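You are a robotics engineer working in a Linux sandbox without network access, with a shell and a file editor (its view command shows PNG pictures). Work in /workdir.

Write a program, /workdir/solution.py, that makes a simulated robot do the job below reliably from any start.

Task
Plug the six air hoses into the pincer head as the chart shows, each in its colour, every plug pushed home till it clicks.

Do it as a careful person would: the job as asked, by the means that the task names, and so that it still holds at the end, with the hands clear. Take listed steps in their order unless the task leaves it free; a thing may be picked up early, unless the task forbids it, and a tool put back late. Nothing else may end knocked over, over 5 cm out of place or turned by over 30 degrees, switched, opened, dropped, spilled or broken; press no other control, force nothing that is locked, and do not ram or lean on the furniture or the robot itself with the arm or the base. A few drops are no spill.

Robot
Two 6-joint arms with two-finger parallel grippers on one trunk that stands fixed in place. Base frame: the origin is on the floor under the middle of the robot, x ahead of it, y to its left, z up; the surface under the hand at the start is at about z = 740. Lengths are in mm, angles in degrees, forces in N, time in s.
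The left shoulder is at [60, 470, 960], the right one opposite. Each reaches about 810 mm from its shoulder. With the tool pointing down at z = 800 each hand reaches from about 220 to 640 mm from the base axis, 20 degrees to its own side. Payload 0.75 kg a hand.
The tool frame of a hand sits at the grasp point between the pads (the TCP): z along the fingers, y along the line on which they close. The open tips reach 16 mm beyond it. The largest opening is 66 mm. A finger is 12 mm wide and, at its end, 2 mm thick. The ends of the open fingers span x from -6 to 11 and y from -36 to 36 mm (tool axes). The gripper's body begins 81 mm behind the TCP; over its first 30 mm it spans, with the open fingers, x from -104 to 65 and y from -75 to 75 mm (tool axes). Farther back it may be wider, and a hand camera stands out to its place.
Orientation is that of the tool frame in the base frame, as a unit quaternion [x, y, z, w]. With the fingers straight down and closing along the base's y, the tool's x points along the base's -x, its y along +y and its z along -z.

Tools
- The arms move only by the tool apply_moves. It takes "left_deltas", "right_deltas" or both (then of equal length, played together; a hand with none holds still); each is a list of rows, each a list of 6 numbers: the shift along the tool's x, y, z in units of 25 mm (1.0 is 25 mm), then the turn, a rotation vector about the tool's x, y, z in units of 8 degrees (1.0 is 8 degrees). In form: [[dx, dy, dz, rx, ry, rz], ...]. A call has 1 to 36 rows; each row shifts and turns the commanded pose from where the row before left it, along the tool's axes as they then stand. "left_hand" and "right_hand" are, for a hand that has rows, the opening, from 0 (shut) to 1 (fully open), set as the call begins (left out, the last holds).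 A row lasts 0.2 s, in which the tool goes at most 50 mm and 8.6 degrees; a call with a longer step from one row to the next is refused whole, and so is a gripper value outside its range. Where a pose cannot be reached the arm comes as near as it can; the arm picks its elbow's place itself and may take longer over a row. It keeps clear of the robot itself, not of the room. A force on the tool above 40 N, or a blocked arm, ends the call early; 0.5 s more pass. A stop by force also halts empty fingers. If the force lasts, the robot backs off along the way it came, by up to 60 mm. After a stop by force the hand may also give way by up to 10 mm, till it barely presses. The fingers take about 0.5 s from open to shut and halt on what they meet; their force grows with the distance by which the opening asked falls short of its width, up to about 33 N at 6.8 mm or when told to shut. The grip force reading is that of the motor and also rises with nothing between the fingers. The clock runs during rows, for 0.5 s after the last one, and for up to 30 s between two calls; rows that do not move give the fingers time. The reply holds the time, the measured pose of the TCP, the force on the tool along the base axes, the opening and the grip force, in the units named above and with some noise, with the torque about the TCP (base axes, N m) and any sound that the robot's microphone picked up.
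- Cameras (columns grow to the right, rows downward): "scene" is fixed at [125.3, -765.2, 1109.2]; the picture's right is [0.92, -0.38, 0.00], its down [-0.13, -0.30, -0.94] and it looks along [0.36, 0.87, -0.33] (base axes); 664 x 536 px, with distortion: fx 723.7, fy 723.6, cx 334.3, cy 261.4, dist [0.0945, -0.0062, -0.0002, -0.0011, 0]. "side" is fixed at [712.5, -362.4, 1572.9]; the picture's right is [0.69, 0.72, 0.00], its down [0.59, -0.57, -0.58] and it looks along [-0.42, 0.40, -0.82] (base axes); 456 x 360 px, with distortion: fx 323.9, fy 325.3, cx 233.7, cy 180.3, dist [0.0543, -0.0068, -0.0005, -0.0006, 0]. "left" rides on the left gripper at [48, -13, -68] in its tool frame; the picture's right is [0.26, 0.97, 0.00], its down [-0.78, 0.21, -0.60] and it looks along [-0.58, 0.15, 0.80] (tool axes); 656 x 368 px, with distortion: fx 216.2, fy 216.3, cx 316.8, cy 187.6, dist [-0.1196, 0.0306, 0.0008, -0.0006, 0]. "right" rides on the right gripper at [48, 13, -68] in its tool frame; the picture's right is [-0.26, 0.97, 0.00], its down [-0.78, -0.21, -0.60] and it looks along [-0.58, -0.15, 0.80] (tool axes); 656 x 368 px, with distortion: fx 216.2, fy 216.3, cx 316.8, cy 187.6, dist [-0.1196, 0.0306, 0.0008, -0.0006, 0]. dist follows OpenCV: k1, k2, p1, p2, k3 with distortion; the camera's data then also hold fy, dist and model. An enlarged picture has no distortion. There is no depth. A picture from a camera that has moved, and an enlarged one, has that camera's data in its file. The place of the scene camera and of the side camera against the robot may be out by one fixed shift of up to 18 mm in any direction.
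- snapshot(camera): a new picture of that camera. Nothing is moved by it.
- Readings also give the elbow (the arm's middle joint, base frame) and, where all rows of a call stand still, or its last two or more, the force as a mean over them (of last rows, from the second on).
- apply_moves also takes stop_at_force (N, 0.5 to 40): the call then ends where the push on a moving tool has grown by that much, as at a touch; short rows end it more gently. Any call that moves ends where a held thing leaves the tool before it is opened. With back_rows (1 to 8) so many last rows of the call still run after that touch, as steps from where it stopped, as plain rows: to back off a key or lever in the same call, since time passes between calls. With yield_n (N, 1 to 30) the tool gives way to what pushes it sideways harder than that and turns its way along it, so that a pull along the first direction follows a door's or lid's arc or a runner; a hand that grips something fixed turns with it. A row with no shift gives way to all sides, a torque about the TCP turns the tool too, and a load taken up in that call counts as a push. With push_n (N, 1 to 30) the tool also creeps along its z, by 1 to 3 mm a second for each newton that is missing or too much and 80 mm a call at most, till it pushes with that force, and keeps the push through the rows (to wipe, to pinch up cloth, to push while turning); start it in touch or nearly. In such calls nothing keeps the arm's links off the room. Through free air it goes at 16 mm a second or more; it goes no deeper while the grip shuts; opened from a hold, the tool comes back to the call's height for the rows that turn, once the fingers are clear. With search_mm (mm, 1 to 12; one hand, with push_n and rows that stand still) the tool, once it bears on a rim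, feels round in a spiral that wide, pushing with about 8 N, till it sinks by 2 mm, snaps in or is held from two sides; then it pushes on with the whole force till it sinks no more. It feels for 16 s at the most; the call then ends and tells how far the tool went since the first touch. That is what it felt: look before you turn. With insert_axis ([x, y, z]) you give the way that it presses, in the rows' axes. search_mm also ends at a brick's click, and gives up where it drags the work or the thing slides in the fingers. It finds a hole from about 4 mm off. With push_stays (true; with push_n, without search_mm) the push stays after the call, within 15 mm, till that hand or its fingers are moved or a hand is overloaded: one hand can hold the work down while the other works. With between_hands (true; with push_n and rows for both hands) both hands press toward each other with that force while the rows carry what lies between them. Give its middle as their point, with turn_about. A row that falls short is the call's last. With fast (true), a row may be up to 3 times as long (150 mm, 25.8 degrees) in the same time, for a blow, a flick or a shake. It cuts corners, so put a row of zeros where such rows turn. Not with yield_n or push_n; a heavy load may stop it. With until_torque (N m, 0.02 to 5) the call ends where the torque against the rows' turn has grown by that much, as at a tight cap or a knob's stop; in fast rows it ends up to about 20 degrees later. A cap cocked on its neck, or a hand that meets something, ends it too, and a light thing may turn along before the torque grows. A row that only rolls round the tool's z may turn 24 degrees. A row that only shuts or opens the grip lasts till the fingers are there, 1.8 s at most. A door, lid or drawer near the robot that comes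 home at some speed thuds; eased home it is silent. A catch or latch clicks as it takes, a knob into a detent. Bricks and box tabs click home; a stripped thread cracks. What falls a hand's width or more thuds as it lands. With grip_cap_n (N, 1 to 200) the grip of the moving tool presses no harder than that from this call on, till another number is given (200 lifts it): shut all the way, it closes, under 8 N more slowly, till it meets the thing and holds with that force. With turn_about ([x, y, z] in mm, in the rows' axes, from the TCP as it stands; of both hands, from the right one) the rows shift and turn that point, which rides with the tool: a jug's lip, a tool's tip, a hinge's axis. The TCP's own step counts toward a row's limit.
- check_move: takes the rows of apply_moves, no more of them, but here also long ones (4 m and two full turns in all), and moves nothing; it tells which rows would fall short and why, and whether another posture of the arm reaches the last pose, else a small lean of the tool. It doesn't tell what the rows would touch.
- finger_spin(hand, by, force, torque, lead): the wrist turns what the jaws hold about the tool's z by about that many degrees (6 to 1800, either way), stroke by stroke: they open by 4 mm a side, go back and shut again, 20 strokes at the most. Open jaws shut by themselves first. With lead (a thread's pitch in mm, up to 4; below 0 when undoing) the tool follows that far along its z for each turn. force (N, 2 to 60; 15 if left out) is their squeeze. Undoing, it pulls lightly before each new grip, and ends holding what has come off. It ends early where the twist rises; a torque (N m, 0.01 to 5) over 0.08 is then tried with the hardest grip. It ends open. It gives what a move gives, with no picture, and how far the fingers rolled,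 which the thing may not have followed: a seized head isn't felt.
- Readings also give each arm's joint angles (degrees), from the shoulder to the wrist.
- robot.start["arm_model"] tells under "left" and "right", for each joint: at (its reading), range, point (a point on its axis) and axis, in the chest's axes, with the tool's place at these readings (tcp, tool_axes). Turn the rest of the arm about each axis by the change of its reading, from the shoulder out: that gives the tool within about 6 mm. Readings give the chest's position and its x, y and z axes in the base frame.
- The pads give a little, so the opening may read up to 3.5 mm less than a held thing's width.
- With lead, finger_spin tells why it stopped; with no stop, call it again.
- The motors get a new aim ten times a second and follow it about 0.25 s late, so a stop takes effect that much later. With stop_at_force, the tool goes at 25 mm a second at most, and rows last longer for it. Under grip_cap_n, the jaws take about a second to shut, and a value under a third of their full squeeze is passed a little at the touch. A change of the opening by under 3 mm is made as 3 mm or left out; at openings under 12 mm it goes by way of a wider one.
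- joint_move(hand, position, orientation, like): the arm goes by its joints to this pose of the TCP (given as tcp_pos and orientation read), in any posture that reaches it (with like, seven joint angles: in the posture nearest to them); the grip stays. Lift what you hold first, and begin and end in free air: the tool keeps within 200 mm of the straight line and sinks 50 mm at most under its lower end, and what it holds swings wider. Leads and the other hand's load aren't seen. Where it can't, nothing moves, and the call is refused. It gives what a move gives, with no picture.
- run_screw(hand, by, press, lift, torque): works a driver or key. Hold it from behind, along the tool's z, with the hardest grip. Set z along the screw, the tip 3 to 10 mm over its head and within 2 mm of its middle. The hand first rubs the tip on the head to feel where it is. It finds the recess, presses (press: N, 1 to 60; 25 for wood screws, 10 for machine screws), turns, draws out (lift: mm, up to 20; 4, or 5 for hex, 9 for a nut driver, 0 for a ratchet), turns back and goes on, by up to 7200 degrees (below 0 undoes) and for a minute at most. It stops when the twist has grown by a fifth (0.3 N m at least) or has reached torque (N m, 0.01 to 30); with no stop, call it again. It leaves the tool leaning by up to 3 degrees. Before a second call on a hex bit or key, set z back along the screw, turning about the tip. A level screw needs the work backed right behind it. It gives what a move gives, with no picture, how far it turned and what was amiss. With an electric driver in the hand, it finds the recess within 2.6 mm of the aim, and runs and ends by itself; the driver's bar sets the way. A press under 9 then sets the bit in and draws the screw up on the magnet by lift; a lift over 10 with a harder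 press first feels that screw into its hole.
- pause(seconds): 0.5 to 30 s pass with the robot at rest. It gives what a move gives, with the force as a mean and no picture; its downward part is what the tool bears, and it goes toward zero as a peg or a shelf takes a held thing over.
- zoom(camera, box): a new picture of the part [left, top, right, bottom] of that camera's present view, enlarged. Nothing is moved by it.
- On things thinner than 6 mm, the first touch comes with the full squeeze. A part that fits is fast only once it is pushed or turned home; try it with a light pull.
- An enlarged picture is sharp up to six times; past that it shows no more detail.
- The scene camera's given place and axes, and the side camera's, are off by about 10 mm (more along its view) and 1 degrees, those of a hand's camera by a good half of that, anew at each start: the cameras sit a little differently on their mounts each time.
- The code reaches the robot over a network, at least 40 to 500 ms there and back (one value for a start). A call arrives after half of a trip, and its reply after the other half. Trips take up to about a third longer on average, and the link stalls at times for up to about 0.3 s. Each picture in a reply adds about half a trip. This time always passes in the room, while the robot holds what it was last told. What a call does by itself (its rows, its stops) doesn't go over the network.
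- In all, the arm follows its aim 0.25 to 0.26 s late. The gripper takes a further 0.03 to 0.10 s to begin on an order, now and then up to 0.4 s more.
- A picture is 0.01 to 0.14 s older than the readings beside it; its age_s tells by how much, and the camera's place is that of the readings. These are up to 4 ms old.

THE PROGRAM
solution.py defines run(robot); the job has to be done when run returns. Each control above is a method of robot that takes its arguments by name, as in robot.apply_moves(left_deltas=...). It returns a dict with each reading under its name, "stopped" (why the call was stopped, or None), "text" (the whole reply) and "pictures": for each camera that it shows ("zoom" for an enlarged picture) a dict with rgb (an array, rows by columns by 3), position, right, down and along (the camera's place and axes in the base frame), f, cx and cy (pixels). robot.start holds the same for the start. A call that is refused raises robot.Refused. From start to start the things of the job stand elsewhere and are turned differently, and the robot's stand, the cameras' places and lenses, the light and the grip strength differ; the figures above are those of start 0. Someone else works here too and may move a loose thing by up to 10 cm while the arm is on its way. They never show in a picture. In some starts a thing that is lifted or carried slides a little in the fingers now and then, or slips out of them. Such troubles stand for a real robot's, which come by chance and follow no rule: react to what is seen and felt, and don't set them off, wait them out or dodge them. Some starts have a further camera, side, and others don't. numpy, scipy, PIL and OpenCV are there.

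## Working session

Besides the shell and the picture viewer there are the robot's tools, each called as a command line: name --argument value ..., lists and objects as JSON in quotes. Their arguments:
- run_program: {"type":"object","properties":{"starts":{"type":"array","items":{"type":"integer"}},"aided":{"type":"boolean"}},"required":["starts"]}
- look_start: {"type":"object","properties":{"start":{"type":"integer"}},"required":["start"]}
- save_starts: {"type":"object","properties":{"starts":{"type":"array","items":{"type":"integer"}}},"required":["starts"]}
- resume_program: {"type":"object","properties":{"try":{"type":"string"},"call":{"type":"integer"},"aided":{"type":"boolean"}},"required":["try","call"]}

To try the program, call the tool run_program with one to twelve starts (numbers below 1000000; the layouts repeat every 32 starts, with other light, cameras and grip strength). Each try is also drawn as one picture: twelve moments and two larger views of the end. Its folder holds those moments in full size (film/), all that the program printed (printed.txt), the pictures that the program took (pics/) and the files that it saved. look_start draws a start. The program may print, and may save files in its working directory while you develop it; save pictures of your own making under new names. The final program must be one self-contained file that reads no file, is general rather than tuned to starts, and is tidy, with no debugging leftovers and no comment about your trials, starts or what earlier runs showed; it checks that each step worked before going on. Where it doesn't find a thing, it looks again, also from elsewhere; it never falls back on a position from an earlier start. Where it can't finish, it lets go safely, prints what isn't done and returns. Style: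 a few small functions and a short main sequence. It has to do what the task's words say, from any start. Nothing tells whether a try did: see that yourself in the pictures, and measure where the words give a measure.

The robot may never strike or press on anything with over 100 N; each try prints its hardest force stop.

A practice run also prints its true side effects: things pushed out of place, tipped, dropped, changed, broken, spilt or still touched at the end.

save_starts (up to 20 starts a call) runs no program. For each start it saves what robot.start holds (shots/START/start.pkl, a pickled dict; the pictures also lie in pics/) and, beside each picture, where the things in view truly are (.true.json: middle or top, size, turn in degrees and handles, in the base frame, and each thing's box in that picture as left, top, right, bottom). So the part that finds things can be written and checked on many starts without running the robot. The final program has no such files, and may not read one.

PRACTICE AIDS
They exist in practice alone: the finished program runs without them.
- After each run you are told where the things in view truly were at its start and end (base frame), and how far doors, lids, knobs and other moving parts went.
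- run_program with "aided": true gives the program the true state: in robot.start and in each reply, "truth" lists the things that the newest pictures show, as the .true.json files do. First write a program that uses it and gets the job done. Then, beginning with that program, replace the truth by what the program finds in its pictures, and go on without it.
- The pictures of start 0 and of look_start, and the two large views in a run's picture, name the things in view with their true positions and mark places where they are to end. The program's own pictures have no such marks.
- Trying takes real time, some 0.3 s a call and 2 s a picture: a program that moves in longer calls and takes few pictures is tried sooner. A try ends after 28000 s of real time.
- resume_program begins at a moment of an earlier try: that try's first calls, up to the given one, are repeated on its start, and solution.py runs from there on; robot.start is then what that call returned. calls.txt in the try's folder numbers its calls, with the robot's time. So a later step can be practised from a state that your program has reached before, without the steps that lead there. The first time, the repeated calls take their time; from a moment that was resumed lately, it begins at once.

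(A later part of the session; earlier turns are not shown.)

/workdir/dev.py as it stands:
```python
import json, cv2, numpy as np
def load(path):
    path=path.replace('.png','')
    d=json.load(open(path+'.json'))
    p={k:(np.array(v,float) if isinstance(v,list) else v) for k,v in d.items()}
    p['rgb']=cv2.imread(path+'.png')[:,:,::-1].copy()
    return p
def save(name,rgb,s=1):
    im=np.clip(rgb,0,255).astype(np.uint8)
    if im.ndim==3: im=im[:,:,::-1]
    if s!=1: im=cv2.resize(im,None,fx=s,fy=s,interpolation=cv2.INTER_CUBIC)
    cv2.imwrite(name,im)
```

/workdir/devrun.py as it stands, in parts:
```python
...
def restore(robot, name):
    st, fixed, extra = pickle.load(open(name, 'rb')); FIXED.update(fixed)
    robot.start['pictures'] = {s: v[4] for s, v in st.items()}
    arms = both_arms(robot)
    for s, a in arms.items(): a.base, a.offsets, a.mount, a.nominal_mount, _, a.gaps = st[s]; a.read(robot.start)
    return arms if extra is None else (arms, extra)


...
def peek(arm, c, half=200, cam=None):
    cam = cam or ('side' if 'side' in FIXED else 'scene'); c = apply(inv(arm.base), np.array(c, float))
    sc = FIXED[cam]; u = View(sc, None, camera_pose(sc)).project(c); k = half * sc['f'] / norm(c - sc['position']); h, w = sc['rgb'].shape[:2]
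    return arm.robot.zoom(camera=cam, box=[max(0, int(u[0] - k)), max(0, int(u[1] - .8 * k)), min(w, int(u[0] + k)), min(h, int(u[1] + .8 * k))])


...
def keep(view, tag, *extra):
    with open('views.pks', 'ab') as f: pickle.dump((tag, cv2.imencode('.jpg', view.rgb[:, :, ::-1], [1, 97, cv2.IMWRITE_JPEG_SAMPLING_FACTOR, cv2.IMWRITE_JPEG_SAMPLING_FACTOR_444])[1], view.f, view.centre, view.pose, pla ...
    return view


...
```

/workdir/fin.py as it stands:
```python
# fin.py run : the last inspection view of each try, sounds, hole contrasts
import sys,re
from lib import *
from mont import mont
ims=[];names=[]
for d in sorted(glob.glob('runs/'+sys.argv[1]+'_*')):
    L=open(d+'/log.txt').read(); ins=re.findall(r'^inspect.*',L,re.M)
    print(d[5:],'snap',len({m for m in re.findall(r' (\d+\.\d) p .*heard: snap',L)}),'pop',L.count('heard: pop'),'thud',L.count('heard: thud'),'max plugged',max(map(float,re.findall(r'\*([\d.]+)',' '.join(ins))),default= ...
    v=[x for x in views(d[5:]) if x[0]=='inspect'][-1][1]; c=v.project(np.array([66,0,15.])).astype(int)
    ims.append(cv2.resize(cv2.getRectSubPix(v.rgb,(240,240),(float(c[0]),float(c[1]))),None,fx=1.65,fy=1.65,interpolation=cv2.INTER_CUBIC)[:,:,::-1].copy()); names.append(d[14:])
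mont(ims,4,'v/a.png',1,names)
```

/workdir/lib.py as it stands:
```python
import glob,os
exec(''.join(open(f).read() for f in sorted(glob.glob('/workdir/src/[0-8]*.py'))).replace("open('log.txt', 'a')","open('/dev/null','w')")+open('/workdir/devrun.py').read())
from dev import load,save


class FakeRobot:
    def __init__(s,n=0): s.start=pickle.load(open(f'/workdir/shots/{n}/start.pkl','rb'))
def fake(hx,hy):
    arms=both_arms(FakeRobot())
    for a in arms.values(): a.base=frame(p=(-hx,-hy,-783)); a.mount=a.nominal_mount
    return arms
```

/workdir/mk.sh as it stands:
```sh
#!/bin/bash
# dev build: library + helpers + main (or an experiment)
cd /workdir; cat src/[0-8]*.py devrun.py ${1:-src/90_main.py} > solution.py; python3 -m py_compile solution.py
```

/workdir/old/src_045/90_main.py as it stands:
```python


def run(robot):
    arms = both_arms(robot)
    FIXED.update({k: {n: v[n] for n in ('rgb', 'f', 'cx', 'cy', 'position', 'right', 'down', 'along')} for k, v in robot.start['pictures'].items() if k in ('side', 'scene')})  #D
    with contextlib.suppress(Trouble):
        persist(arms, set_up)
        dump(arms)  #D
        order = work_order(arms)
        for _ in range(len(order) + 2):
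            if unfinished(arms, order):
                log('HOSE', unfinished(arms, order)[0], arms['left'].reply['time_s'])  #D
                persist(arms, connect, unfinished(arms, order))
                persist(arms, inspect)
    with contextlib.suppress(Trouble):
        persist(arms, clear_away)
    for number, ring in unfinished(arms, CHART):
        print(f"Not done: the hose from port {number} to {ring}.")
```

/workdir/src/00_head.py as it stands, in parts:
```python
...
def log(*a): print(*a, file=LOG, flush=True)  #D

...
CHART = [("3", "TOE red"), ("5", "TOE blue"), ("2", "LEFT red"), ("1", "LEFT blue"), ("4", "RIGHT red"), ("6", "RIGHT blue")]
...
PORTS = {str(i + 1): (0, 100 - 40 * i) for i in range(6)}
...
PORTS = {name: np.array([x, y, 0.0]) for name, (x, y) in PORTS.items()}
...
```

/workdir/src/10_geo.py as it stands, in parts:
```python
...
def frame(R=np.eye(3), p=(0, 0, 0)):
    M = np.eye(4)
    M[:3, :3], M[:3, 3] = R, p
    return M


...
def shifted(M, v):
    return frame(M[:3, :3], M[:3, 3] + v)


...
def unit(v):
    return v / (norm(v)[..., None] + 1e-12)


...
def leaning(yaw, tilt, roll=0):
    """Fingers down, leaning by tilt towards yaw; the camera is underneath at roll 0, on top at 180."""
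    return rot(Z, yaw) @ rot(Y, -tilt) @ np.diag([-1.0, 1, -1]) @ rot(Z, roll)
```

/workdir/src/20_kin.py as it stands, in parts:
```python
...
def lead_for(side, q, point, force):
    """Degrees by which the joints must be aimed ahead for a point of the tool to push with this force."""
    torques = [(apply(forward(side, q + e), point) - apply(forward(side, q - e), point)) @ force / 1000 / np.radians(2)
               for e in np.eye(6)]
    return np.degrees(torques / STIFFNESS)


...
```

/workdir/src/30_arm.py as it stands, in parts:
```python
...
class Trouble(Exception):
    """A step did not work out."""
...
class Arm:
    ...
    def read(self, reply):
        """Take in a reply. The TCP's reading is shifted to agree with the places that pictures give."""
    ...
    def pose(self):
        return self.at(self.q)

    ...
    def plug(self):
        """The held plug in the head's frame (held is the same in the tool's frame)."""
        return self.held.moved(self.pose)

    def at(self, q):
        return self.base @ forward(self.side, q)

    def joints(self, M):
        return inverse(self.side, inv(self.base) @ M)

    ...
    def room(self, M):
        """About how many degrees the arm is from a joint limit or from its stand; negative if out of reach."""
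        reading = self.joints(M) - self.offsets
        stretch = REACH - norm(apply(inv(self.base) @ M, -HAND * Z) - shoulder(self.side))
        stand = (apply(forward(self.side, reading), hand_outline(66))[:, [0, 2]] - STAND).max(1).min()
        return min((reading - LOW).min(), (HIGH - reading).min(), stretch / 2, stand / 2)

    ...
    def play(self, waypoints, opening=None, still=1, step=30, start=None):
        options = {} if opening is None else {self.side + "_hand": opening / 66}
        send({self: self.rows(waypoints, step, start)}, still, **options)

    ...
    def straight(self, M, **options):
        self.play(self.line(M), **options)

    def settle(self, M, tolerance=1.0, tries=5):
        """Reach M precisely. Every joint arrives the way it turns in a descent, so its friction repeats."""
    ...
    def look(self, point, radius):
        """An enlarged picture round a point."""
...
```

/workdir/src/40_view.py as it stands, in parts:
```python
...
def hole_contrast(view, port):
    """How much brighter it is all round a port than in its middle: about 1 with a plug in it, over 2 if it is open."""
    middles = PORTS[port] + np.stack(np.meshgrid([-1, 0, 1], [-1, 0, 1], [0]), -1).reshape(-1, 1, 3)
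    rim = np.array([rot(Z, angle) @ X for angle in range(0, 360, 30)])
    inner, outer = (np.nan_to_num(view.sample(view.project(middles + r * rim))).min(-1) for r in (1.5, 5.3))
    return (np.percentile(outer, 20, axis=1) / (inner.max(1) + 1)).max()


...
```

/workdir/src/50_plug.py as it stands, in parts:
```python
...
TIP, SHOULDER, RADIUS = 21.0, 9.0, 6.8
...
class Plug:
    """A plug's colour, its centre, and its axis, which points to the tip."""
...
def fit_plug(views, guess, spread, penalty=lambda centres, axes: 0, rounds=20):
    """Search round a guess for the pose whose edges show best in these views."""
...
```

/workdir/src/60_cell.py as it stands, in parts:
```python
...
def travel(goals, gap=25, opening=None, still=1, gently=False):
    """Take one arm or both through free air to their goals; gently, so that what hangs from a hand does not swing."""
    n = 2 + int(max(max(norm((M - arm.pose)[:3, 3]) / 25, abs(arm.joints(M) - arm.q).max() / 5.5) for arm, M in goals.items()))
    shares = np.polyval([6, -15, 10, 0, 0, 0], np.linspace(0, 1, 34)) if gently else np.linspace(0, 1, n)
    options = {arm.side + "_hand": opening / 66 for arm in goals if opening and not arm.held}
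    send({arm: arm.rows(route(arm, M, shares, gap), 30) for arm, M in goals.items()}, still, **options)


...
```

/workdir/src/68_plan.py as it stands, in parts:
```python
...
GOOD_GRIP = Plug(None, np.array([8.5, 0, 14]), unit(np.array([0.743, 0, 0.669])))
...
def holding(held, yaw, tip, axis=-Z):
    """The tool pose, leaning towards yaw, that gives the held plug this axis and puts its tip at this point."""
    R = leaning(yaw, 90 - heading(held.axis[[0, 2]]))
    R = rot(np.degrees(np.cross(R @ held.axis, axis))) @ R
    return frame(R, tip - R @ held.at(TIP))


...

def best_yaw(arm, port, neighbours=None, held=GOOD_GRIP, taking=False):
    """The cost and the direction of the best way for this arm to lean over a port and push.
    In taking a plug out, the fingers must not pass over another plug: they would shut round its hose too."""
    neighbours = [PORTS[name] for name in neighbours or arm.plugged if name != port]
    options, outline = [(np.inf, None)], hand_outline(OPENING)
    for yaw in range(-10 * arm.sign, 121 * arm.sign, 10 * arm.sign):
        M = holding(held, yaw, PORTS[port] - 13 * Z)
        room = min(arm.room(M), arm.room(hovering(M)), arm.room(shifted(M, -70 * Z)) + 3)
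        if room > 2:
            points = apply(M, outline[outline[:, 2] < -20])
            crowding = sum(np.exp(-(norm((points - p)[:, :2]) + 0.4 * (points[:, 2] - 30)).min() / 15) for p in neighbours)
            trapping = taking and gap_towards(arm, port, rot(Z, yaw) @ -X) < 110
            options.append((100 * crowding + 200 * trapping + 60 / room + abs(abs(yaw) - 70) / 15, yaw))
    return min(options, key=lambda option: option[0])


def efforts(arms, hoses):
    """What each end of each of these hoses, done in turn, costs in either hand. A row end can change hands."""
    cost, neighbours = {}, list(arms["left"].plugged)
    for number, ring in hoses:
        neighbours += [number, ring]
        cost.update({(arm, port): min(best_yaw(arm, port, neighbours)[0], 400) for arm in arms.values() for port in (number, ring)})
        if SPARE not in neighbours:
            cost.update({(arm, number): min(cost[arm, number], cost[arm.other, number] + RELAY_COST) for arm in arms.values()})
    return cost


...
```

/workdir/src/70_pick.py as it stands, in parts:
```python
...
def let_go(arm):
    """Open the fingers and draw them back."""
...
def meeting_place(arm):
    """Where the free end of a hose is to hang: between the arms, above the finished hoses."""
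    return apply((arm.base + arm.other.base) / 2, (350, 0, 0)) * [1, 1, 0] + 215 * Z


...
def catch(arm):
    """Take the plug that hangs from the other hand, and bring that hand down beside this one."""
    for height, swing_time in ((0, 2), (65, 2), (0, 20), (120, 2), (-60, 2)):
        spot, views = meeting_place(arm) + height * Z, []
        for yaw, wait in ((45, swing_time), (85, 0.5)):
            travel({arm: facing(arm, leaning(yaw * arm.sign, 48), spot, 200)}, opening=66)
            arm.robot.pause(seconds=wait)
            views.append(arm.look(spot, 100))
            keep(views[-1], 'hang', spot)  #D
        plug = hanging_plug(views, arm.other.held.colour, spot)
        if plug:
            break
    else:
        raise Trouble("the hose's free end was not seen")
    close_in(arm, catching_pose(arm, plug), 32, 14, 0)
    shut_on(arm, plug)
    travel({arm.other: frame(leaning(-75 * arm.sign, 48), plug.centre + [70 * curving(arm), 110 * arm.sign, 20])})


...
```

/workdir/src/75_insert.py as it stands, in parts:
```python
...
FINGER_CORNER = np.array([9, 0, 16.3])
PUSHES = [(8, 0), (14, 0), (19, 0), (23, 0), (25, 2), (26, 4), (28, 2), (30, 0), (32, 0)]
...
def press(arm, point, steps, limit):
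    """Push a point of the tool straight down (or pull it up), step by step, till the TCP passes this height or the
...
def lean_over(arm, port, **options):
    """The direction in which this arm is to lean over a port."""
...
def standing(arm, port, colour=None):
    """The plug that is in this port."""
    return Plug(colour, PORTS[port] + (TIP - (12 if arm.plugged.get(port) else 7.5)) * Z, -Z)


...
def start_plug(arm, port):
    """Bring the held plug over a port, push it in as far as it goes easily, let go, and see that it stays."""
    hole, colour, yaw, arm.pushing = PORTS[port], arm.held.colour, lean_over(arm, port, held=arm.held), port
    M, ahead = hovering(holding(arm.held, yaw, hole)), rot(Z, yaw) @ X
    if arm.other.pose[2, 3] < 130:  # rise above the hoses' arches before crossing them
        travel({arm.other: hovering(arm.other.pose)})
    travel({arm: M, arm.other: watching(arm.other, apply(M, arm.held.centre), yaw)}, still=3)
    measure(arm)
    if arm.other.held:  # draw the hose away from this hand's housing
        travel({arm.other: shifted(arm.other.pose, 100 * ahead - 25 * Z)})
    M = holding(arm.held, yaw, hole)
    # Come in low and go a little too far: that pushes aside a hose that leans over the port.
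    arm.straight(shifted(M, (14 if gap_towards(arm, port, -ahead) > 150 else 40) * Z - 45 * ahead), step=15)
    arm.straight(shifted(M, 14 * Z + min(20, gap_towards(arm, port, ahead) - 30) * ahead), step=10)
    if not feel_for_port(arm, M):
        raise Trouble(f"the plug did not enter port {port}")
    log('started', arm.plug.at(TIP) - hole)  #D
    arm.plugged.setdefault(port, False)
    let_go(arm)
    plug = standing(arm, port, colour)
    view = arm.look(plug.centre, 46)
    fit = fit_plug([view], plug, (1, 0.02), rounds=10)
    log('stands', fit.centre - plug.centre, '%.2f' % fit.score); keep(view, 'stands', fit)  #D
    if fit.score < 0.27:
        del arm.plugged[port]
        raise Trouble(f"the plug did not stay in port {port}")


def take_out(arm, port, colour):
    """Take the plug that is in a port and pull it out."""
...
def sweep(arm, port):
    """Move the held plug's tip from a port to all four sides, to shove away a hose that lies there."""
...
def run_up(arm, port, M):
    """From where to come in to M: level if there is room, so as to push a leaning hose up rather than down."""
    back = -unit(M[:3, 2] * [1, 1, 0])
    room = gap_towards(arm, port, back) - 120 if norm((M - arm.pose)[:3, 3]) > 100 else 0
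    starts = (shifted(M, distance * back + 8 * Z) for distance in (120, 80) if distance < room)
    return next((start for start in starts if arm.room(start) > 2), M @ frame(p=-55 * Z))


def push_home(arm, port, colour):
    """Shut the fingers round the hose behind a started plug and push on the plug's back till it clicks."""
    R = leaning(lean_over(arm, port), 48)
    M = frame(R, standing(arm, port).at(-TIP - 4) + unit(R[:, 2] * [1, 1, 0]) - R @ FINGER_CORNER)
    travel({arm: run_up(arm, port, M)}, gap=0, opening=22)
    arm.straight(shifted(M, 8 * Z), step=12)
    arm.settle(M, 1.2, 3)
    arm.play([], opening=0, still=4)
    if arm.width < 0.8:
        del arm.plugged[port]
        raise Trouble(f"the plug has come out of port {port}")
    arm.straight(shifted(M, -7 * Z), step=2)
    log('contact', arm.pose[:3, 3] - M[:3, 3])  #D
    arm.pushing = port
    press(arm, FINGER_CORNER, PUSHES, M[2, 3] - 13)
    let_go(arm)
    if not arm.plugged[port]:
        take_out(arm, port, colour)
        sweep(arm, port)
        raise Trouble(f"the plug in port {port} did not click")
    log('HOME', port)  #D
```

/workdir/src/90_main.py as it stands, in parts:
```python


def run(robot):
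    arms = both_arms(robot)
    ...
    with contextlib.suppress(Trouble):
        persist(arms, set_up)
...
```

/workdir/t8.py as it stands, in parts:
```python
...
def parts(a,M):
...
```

View /workdir/v/a.png

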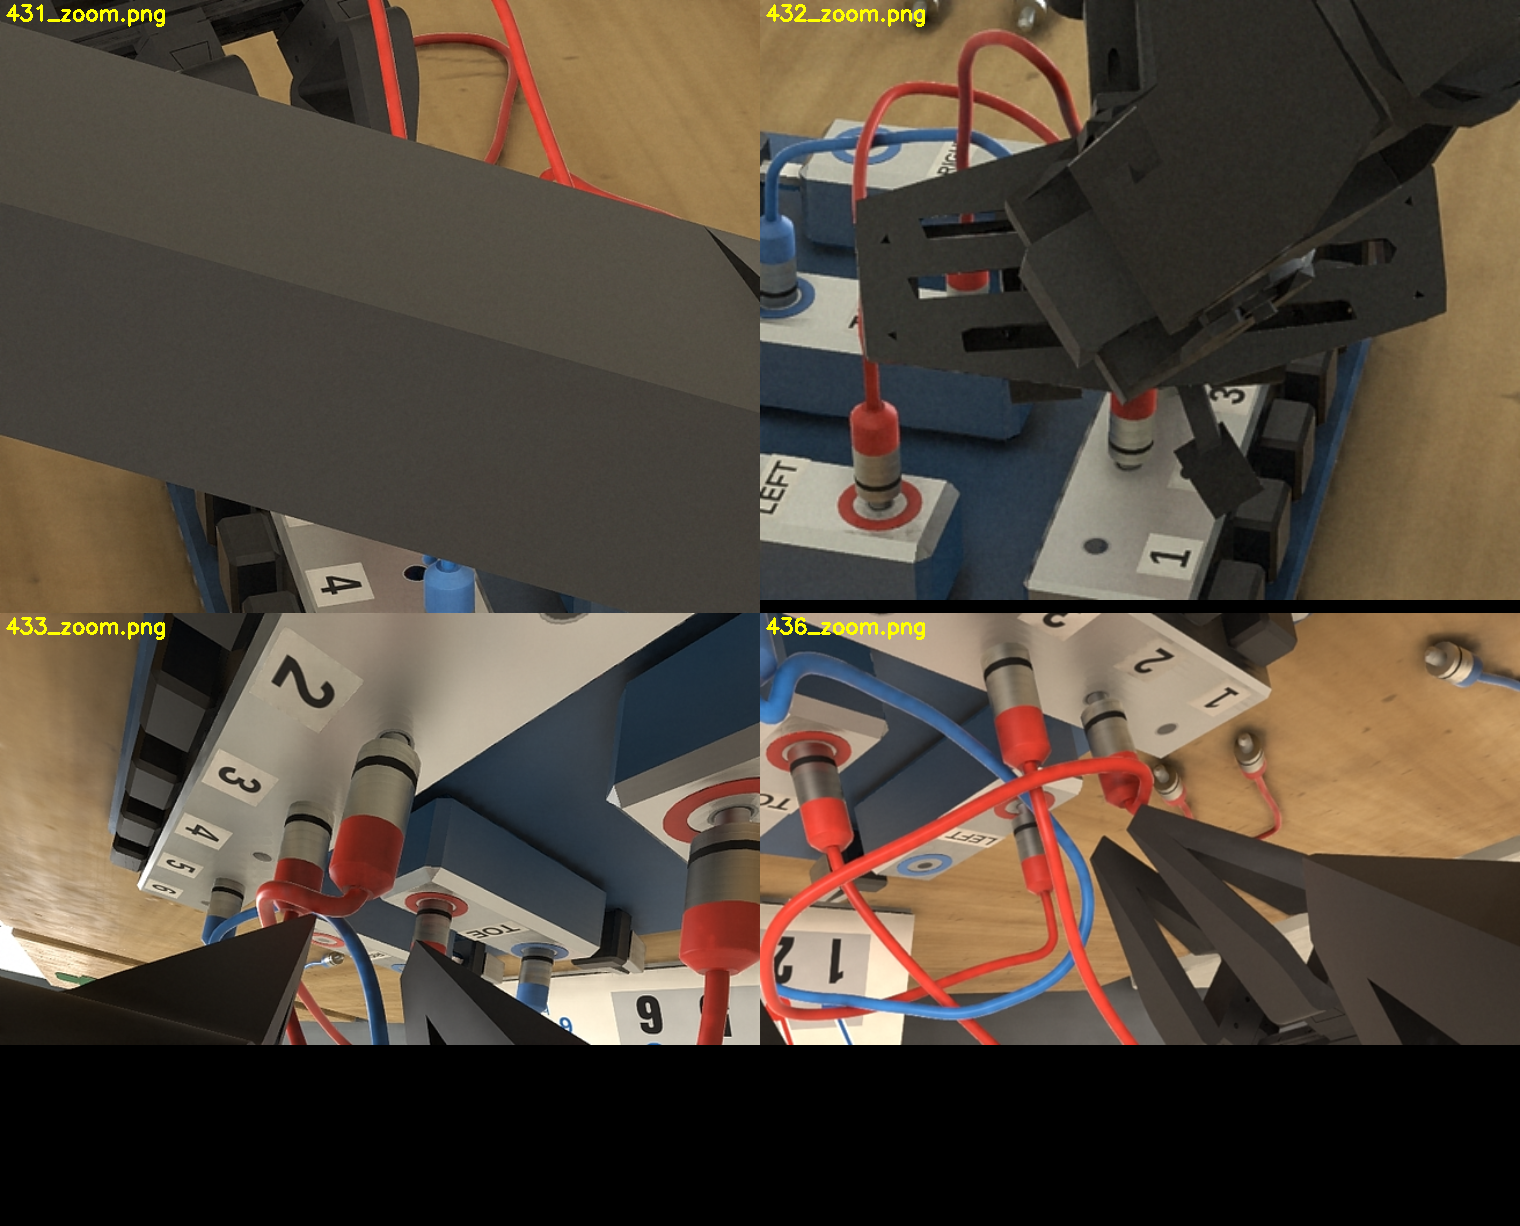

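```bash
cd /workdir && cp -r src old/src_046 && python3 - <<'E'
import re
def sub(f,a,b):
    s=open(f).read(); assert s.count(a)==1,(f,a,s.count(a)); open(f,'w').write(s.replace(a,b))
sub('src/68_plan.py','arm.room(shifted(M, -70 * Z)) + 3)','arm.room(shifted(M, -45 * Z)) + 1)')
sub('src/75_insert.py','''    plug = standing(arm, port, colour)
    view = arm.look(plug.centre, 46)
    fit = fit_plug([view], plug, (1, 0.02), rounds=10)
    log('stands', fit.centre - plug.centre, '%.2f' % fit.score); keep(view, 'stands', fit)  #D
    if fit.score < 0.27:
''','''    view = arm.look(hole + 12 * Z, 46)
    log('stands', '%.2f' % hole_contrast(view, port)); keep(view, 'stands', port)  #D
    if hole_contrast(view, port) > 1.5:
''')
sub('src/75_insert.py','''    hole, colour, yaw, arm.pushing = PORTS[port], arm.held.colour, lean_over(arm, port, held=arm.held), port
''','''    hole, yaw, arm.pushing = PORTS[port], lean_over(arm, port, held=arm.held), port
''')
s=open('src/75_insert.py').read()
i=s.index('def push_home')
s=s[:i]+'''def shut_behind(arm, port):
    """Shut the fingers round the hose just above a started plug; gives that pose, or None if the hose was missed.
    A second try comes in beside the plug itself and rises, to get under a hose that is bent over."""
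    R = leaning(lean_over(arm, port), 48)
    M = frame(R, standing(arm, port).at(-TIP - 4) + unit(R[:, 2] * [1, 1, 0]) - R @ FINGER_CORNER)
    for entry, opening in ((M, 22), (shifted(M, -24 * Z), 30)):
        travel({arm: run_up(arm, port, entry)}, gap=0, opening=opening)
        arm.straight(shifted(entry, 8 * Z), step=12)
        arm.settle(M, 1.2, 3)
        arm.play([], opening=0, still=4)
        if arm.width > 0.8:
            return M
        log('MISSED')  #D
        let_go(arm)


def push_home(arm, port, colour):
    """Push on the back of a started plug till it clicks. If it doesn't, take it out and clear the port."""
    M = shut_behind(arm, port)
    if M is not None:
        arm.straight(shifted(M, -7 * Z), step=2)
        log('contact', arm.pose[:3, 3] - M[:3, 3])  #D
        arm.pushing = port
        press(arm, FINGER_CORNER, PUSHES, M[2, 3] - 13)
        let_go(arm)
    if not arm.plugged[port]:
        take_out(arm, port, colour)
        sweep(arm, port)
        raise Trouble(f"the plug in port {port} did not click")
    log('HOME', port)  #D
'''
open('src/75_insert.py','w').write(s)
sub('src/70_pick.py','''    for height, swing_time in ((0, 2), (65, 2), (0, 20), (120, 2), (-60, 2)):
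        spot, views = meeting_place(arm) + height * Z, []
''','''    for nearer, higher, swing_time in ((0, 0, 2), (0, 65, 2), (90, 30, 6), (0, 0, 20), (-70, 30, 2), (0, 120, 2), (0, -60, 2)):
        spot, views = meeting_place(arm) + [0, -nearer * arm.sign, higher], []
''')
E
sed -i "s/'stands',min(map(float,re.findall(r'^stands.\* (\[-\\\\d.\]+)\$',L,re.M))))/'MISS',L.count('MISSED'),'stands',max(map(float,re.findall(r'^stands.* ([-\\\\d.]+)\$',L,re.M))))/" fin.py; grep -n stands fin.py | cut -c200-
python3 t8.py 046_start35 045_start34 | grep '^\['
cat > e.py <<'E'


def run(robot):
    arms = restore(robot, '/workdir/runs/046_start61/st.pkl')
    a = arms['left']
    a.plugged.update({'3': True, '5': True, 'TOE red': True, 'TOE blue': True, '2': False, 'LEFT red': False})
    push_home(a, '2', 'red')
    peek(a, [0, 60, 50], 110, 'side')
    push_home(a, 'LEFT red', 'red')
    peek(a, [0, 60, 50], 110, 'side')
E
./mk.sh e.py
```

```text
 '.join(ins))),default=0),'SNAG',L.count('SNAG'),'PECK',L.count('PECK'),'MISS',L.count('MISSED'),'stands',max(map(float,re.findall(r'^stands.* ([-\d.]+)$',L,re.M))))
[(np.float64(36.28086851716289), -10), (np.float64(23.798837147282352), -10), (np.float64(58.262243750540186), 90), (np.float64(6.3122181498293015), 90)] (np.float64(6.767726642282375), -100)
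[(np.float64(87.06708610101335), 40), (np.float64(29.834304017183776), 40), (np.float64(61.327797260741825), 90), (np.float64(6.290624218057843), 100)] (np.float64(6.767726642282375), -100)
[(np.float64(50.332933337833104), 0), (np.float64(26.793993978474322), 40), (np.float64(55.40829350989434), 30), (np.float64(5.866351702001103), 90)] (np.float64(6.767726642282375), -100)
[(np.float64(30.320386566376293), -10), (np.float64(17.06464432901673), -10), (np.float64(55.25422484273556), 20), (np.float64(8.158083198175996), 100)] (np.float64(7.244310169679633), -100)
[(np.float64(57.70454272140178), 30), (np.float64(29.940692142462275), 40), (np.float64(55.89158344207692), 30), (np.float64(8.222276356134548), 110)] (np.float64(7.244310169679633), -100)
[(np.float64(34.09673136676782), -10), (np.float64(24.51343201589221), -10), (np.float64(50.907268971456425), 30), (np.float64(7.606407193097638), 100)] (np.float64(7.244310169679633), -100)
```

resume_program --try "046_start61" --call 375 --aided true

```text
start 61: the program ran to its end; ended at 1011 s after 33 calls; force stops 2, the hardest at 40 N; side effects: none; picture: runs/048_start61/film.png
truly, at the start (base frame, mm): blue air hose middle [333.0, 392.0, 743.0]; blue hose plug middle [330.0, 290.0, 747.0], turned 11.0 degrees; blue hose plug middle [373.0, 299.0, 747.0], turned 12.0 degrees; red air hose middle [524.0, 369.0, 743.0]; red hose plug middle [469.0, 285.0, 747.0], turned -20.0 degrees; red hose plug middle [510.0, 269.0, 747.0], turned 159.0 degrees; red air hose middle [646.0, 379.0, 743.0]; red hose plug middle [640.0, 278.0, 747.0], turned 10.0 degrees; red hose plug middle [684.0, 286.0, 747.0], turned -171.0 degrees; red air hose middle [340.0, -259.0, 743.0]; red hose plug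 middle [350.0, -158.0, 747.0], turned 160.0 degrees; red hose plug middle [392.0, -172.0, 747.0], turned 161.0 degrees; blue air hose middle [457.0, -309.0, 743.0]; blue hose plug middle [439.0, -210.0, 747.0], turned 167.0 degrees; blue hose plug middle [483.0, -212.0, 747.0], turned -2.0 degrees; blue air hose middle [590.0, -314.0, 743.0]
truly, at the end (base frame, mm): blue air hose middle [333.0, 392.0, 743.0]; blue hose plug middle [330.0, 290.0, 747.0], turned 11.0 degrees; blue hose plug middle [373.0, 299.0, 747.0], turned 12.0 degrees; red air hose middle [524.0, 369.0, 743.0]; red hose plug middle [469.0, 285.0, 747.0], turned -20.0 degrees; red hose plug middle [510.0, 269.0, 747.0], turned 159.0 degrees; red air hose middle [491.0, 74.0, 853.0]; red hose plug middle [505.0, 144.0, 791.0], turned 114.0 degrees; red hose plug middle [438.0, 110.0, 791.0], turned 93.0 degrees; red air hose middle [475.0, 100.0, 876.0]; red hose plug middle [505.0, 50.0, 791.0], turned 79.0 degrees; red hose plug middle [438.0, 70.0, 791.0], turned 40.0 degrees; blue air hose middle [483.0, 61.0, 834.0]; blue hose plug middle [570.0, 50.0, 791.0], turned 85.0 degrees; blue hose plug middle [438.0, -10.0, 792.0], turned 57.0 degrees; blue air hose middle [590.0, -314.0, 743.0]
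```

```bash
cd /workdir && grep -c MISSED runs/048_start61/log.txt; cat > t10.py <<'E'
from lib import *
import sys
exec(open('t8.py').read().split('for run')[0].split('import sys')[1])
arms=restore(FakeRobot(),'runs/046_start35/st.pkl')
a=arms['right']
for port,yaws in (('2',(-20,-10,0,20,40)),('4',(20,40,90)),('6',(90,110))):
  for yaw in yaws:
    R = leaning(yaw, 48)
    M = frame(R, PORTS[port]+(13.5+25)*Z + unit(R[:, 2] * [1, 1, 0]) - R @ FINGER_CORNER-13*Z)
    q=a.joints(M); C=a.at(q+lead_for('right',q,FINGER_CORNER,-32*Z))
    h=Plug(None,np.array([6.7,0,17.6]),unit(np.array([.786,0,.618])))
    S=holding(h,yaw,PORTS[port]-8*Z); q=a.joints(S); D=a.at(q+lead_for('right',q,h.at(TIP),-12*Z))
    G=holding(GOOD_GRIP,yaw,PORTS[port]-13*Z);Hh=holding(h,yaw,PORTS[port]-13*Z)
    print(port,yaw,'push',parts(a,C)[1:],(C-M)[:3,3],'start',parts(a,D)[1:],'| G',[parts(a,shifted(G,-k*Z))[1:] for k in (25,45)],'H',parts(a,shifted(Hh,-25*Z))[1:])
E
python3 t10.py | sed 's/np.float64//g'
```

```text
1
2 -20 push ((9.3), 49, 9) [-18.9 -14.6 -57.2] start ((8.6), 44, 9) | G [((8.0), 42, 20), ((5.4), 40, 7)] H ((6.4), 40, 10)
2 -10 push ((14.8), 77, 7) [-18.4 -17.9 -56.4] start ((14.5), 73, 7) | G [((13.2), 69, 20), ((10.7), 67, 5)] H ((12.1), 69, 11)
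2 0 push ((19.4), 104, 9) [-17.4 -20.5 -55.4] start ((19.3), 102, 7) | G [((17.6), 95, 19), ((15.0), 93, 4)] H ((16.8), 97, 11)
2 20 push ((23.3), 155, 6) [-15.9 -23.2 -53.8] start ((25.8), 156, 9) | G [((24.1), 143, 17), ((21.5), 141, 4)] H ((23.9), 150, 9)
2 40 push ((4.5), 191, 14) [-19.1 -23.4 -54.1] start ((9.4), 195, 14) | G [((8.4), 177, 21), ((9.3), 175, 21)] H ((12.9), 188, 14)
4 20 push ((17.7), 231, 15) [-19.  -18.8 -44.5] start ((23.1), 232, 13) | G [((21.6), 218, 17), ((22.0), 215, 4)] H ((22.3), 226, 9)
4 40 push ((2.4), 264, 11) [-26.7 -23.3 -48.8] start ((10.3), 268, 14) | G [((10.5), 250, 22), ((6.3), 246, 22)] H ((4.2), 260, 15)
4 90 push ((15.9), 234, 68) [-11.  -24.7 -44.6] start ((21.6), 236, 73) | G [((20.1), 222, 76), ((20.6), 219, 76)] H ((24.4), 229, 76)
6 90 push ((21.0), 282, 68) [-11.2 -21.7 -36.7] start ((23.7), 282, 73) | G [((22.3), 270, 77), ((17.5), 266, 76)] H ((16.6), 275, 76)
6 110 push ((35.2), 230, 92) [ -8.4 -18.6 -35.9] start ((31.5), 226, 99) | G [((30.8), 220, 98), ((27.5), 217, 98)] H ((26.6), 221, 101)
```

```bash
cd /workdir && cat > t11.py <<'E'
from lib import *
src=open('src/68_plan.py').read(); i=src.index('def best_yaw'); j=src.index('def efforts')
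fs={}
for k,v in (('old','-70 * Z)) + 3'),('new','-30 * Z)) + 1')):
    exec(src[i:j].replace('-45 * Z)) + 1',v)); fs[k]=best_yaw
h=Plug(None,np.array([6.7,0,17.6]),unit(np.array([.786,0,.618])))
for d in sorted(glob.glob('runs/04[56]_*')):
    arms=restore(FakeRobot(),d+'/st.pkl'); out=[]; pl=[]
    for n,r in CHART:
        for port in (r,n):
            for a in arms.values():
                a.plugged.clear(); a.plugged.update({p:True for p in pl})
                for g,tag in ((GOOD_GRIP,''),(h,'h')):
                    o,w=(fs[k](a,port,held=g) for k in fs)
                    if o[1]!=w[1] and min(o[0],w[0])<70 and (abs(o[0]-w[0])>4 or abs(o[1]-w[1])>10): out.append(f'{port}{a.side[0]}{tag}:{o[1]}({o[0]:.0f})>{w[1]}({w[0]:.0f})')
            pl.append(port)
    print(d[5:],*out)
E
python3 t11.py
```

```text
045_start32 3rh:80(11)>40(7) 5l:0(15)>10(11) 5lh:-40(26)>0(14) 2rh:30(57)>10(40) 4rh:30(56)>0(46) 6l:0(36)>10(31) 6lh:-20(63)>10(29)
045_start34 TOE bluel:-70(26)>-80(19) TOE bluelh:-70(24)>-80(16) 2lh:-80(14)>-40(12) 2r:30(68)>-10(26) 2rh:40(89)>-10(28) 1r:30(82)>-10(27) 1rh:40(88)>-10(29) 4lh:-40(106)>-20(56) 4r:30(68)>20(51) 4rh:90(115)>0(49)
045_start38 3rh:80(9)>40(8) 5lh:-30(27)>-20(18) 2rh:30(59)>-10(26) 1r:0(42)>-10(31) 1rh:30(68)>-10(29) 4lh:-30(74)>0(46) 4rh:30(58)>0(47)
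045_start39 5l:0(20)>10(11) 5lh:-40(27)>10(14) 2rh:30(60)>10(38) 4l:0(60)>10(52) 4lh:-30(75)>0(45) 4rh:30(60)>10(47) 6lh:-30(72)>10(27)
045_start40 LEFT redrh:40(80)>20(54) 6lh:-20(50)>-10(45)
045_start41 TOE bluelh:None(inf)>-60(50) 1r:10(42)>0(37) 1rh:10(36)>0(31) 4lh:-20(54)>-10(47)
045_start42 3rh:80(10)>40(8) 5lh:-40(27)>0(17) 2rh:40(87)>0(30) 1rh:40(85)>10(38) RIGHT redl:-30(68)>-10(61) 4l:0(61)>10(52) 4lh:-30(78)>0(46) 4rh:40(70)>0(46) 6lh:-30(73)>-10(39)
045_start43 5l:-40(29)>-20(22) 5lh:-30(24)>-20(17)
045_start44 3rh:80(11)>40(8) 5l:0(30)>10(11) 5lh:-40(27)>10(16) 2rh:30(67)>20(44) 1rh:40(87)>30(65) 4l:0(71)>10(52) 4lh:-30(91)>0(46) 4rh:30(63)>0(46) 6lh:-30(89)>10(28)
045_start48 5lh:-40(28)>10(14) 2lh:-90(22)>-80(17) 2rh:40(89)>30(58) 4lh:-90(191)>0(44) 4rh:30(55)>10(47) 6lh:-40(104)>10(24)
045_start51 LEFT redr:40(80)>20(55) LEFT redrh:40(80)>20(49) 6l:-20(54)>-10(49) 6lh:-20(49)>-10(42)
045_start52 5lh:-20(17)>10(12) 2rh:30(66)>10(37) 4lh:-10(50)>0(42) 4rh:30(68)>0(44) 6l:0(34)>10(29) 6lh:0(35)>10(25)
046_start32 3rh:80(11)>40(7) 5l:0(15)>10(11) 5lh:-40(26)>0(14) 2rh:30(57)>10(40) 4rh:30(56)>0(46) 6l:0(36)>10(31) 6lh:-20(64)>10(29)
046_start35 5lh:-40(26)>-20(17) LEFT redrh:20(40)>0(39) 2l:-80(17)>-30(16) 2r:30(81)>-10(26) 2rh:40(91)>-10(30) 1r:30(97)>-10(31) 1rh:40(90)>-10(32) 4lh:-40(106)>0(44) 4r:30(79)>20(51) 4rh:90(111)>0(50) 6lh:-40(104)>-30(67)
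046_start44 3rh:80(11)>40(8) 5l:0(29)>10(11) 5lh:-40(27)>10(15) 2rh:30(67)>20(44) 1rh:40(87)>30(65) 4l:0(69)>10(52) 4lh:-30(91)>0(46) 4rh:30(63)>0(46) 6lh:-40(105)>10(27)
046_start54 TOE redr:None(inf)>50(14) TOE redrh:40(28)>70(13) 3r:70(14)>40(11) RIGHT redlh:-10(65)>10(59) RIGHT bluer:60(29)>70(20)
046_start55 TOE bluer:60(35)>70(22) 5l:0(15)>10(10) 5lh:-20(24)>10(13) 2lh:-90(20)>-80(14) 2rh:40(92)>30(63) 4rh:30(63)>10(48) 6lh:0(48)>10(23)
046_start56 LEFT redr:40(78)>20(47) 2r:10(37)>0(33) 2rh:10(32)>0(28) 1r:20(51)>10(47) 1rh:20(47)>10(40) 6lh:-20(50)>-10(43)
046_start57 TOE bluelh:-70(24)>-80(19) 5l:-40(29)>-20(21) 5lh:-30(24)>-20(17)
046_start58 LEFT redr:40(79)>20(49) LEFT redrh:40(85)>20(46) 2r:10(38)>0(34) 2rh:10(33)>0(28) 1rh:20(48)>10(42) 6l:-20(54)>-10(50) 6lh:-20(49)>-10(42)
046_start59 LEFT redr:40(80)>20(55) LEFT redrh:40(81)>20(49) 6lh:-20(49)>-10(43)
046_start60 TOE redr:None(inf)>50(15) TOE redrh:None(inf)>40(14) 3r:70(14)>40(11) 5lh:-10(10)>10(9) RIGHT bluer:60(30)>70(22)
046_start61 TOE bluel:-70(21)>-80(16) TOE bluer:None(inf)>60(37) 2r:30(67)>20(51) 2rh:30(55)>20(47) RIGHT redl:-30(70)>-10(63)
046_start62 3l:-90(7)>-20(6) TOE bluel:-70(24)>-80(19) TOE bluelh:-70(22)>-80(16)
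```

```bash
cd /workdir && sed -i 's/arm.room(shifted(M, -45 \* Z)) + 1)/arm.room(shifted(M, -30 * Z)) + 1)/' src/68_plan.py && cat > t12.py <<'E'
from lib import *
exec(open('t8.py').read().split('for run')[0].split('import sys')[1])
h=Plug(None,np.array([6.7,0,17.6]),unit(np.array([.786,0,.618])))
for d in sorted(glob.glob('runs/04[56]_*')):
    arms=restore(FakeRobot(),d+'/st.pkl'); out=[]; pl=[]
    for n,r in CHART:
        for port in (r,n):
            for a in arms.values():
                a.plugged.clear(); a.plugged.update({p:True for p in pl})
                c,yaw=best_yaw(a,port)
                if c<70:
                    R = leaning(yaw, 48)
                    M = frame(R, PORTS[port]+(13.5+25)*Z + unit(R[:, 2] * [1, 1, 0]) - R @ FINGER_CORNER-9*Z)
                    q=a.joints(M); C=a.at(q+lead_for(a.side,q,FINGER_CORNER,-30*Z))
                    if a.room(C)<2: out.append(f'{port}{a.side[0]}{yaw}({c:.0f}){tuple(map(float,parts(a,C)[1:]))}')
                c,yaw=best_yaw(a,port,held=h)
                if c<70:
                    S=holding(h,yaw,PORTS[port]-8*Z); q=a.joints(S); D=a.at(q+lead_for(a.side,q,h.at(TIP),-12*Z))
                    if a.room(D)<2: out.append(f'H{port}{a.side[0]}{yaw}({c:.0f}){tuple(map(float,parts(a,D)[1:]))}')
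            pl.append(port)
    if out: print(d[5:],*out)
E
python3 t12.py
```

```text
(no output)
```

```bash
cd /workdir && ./mk.sh
```

```text
(no output)
```

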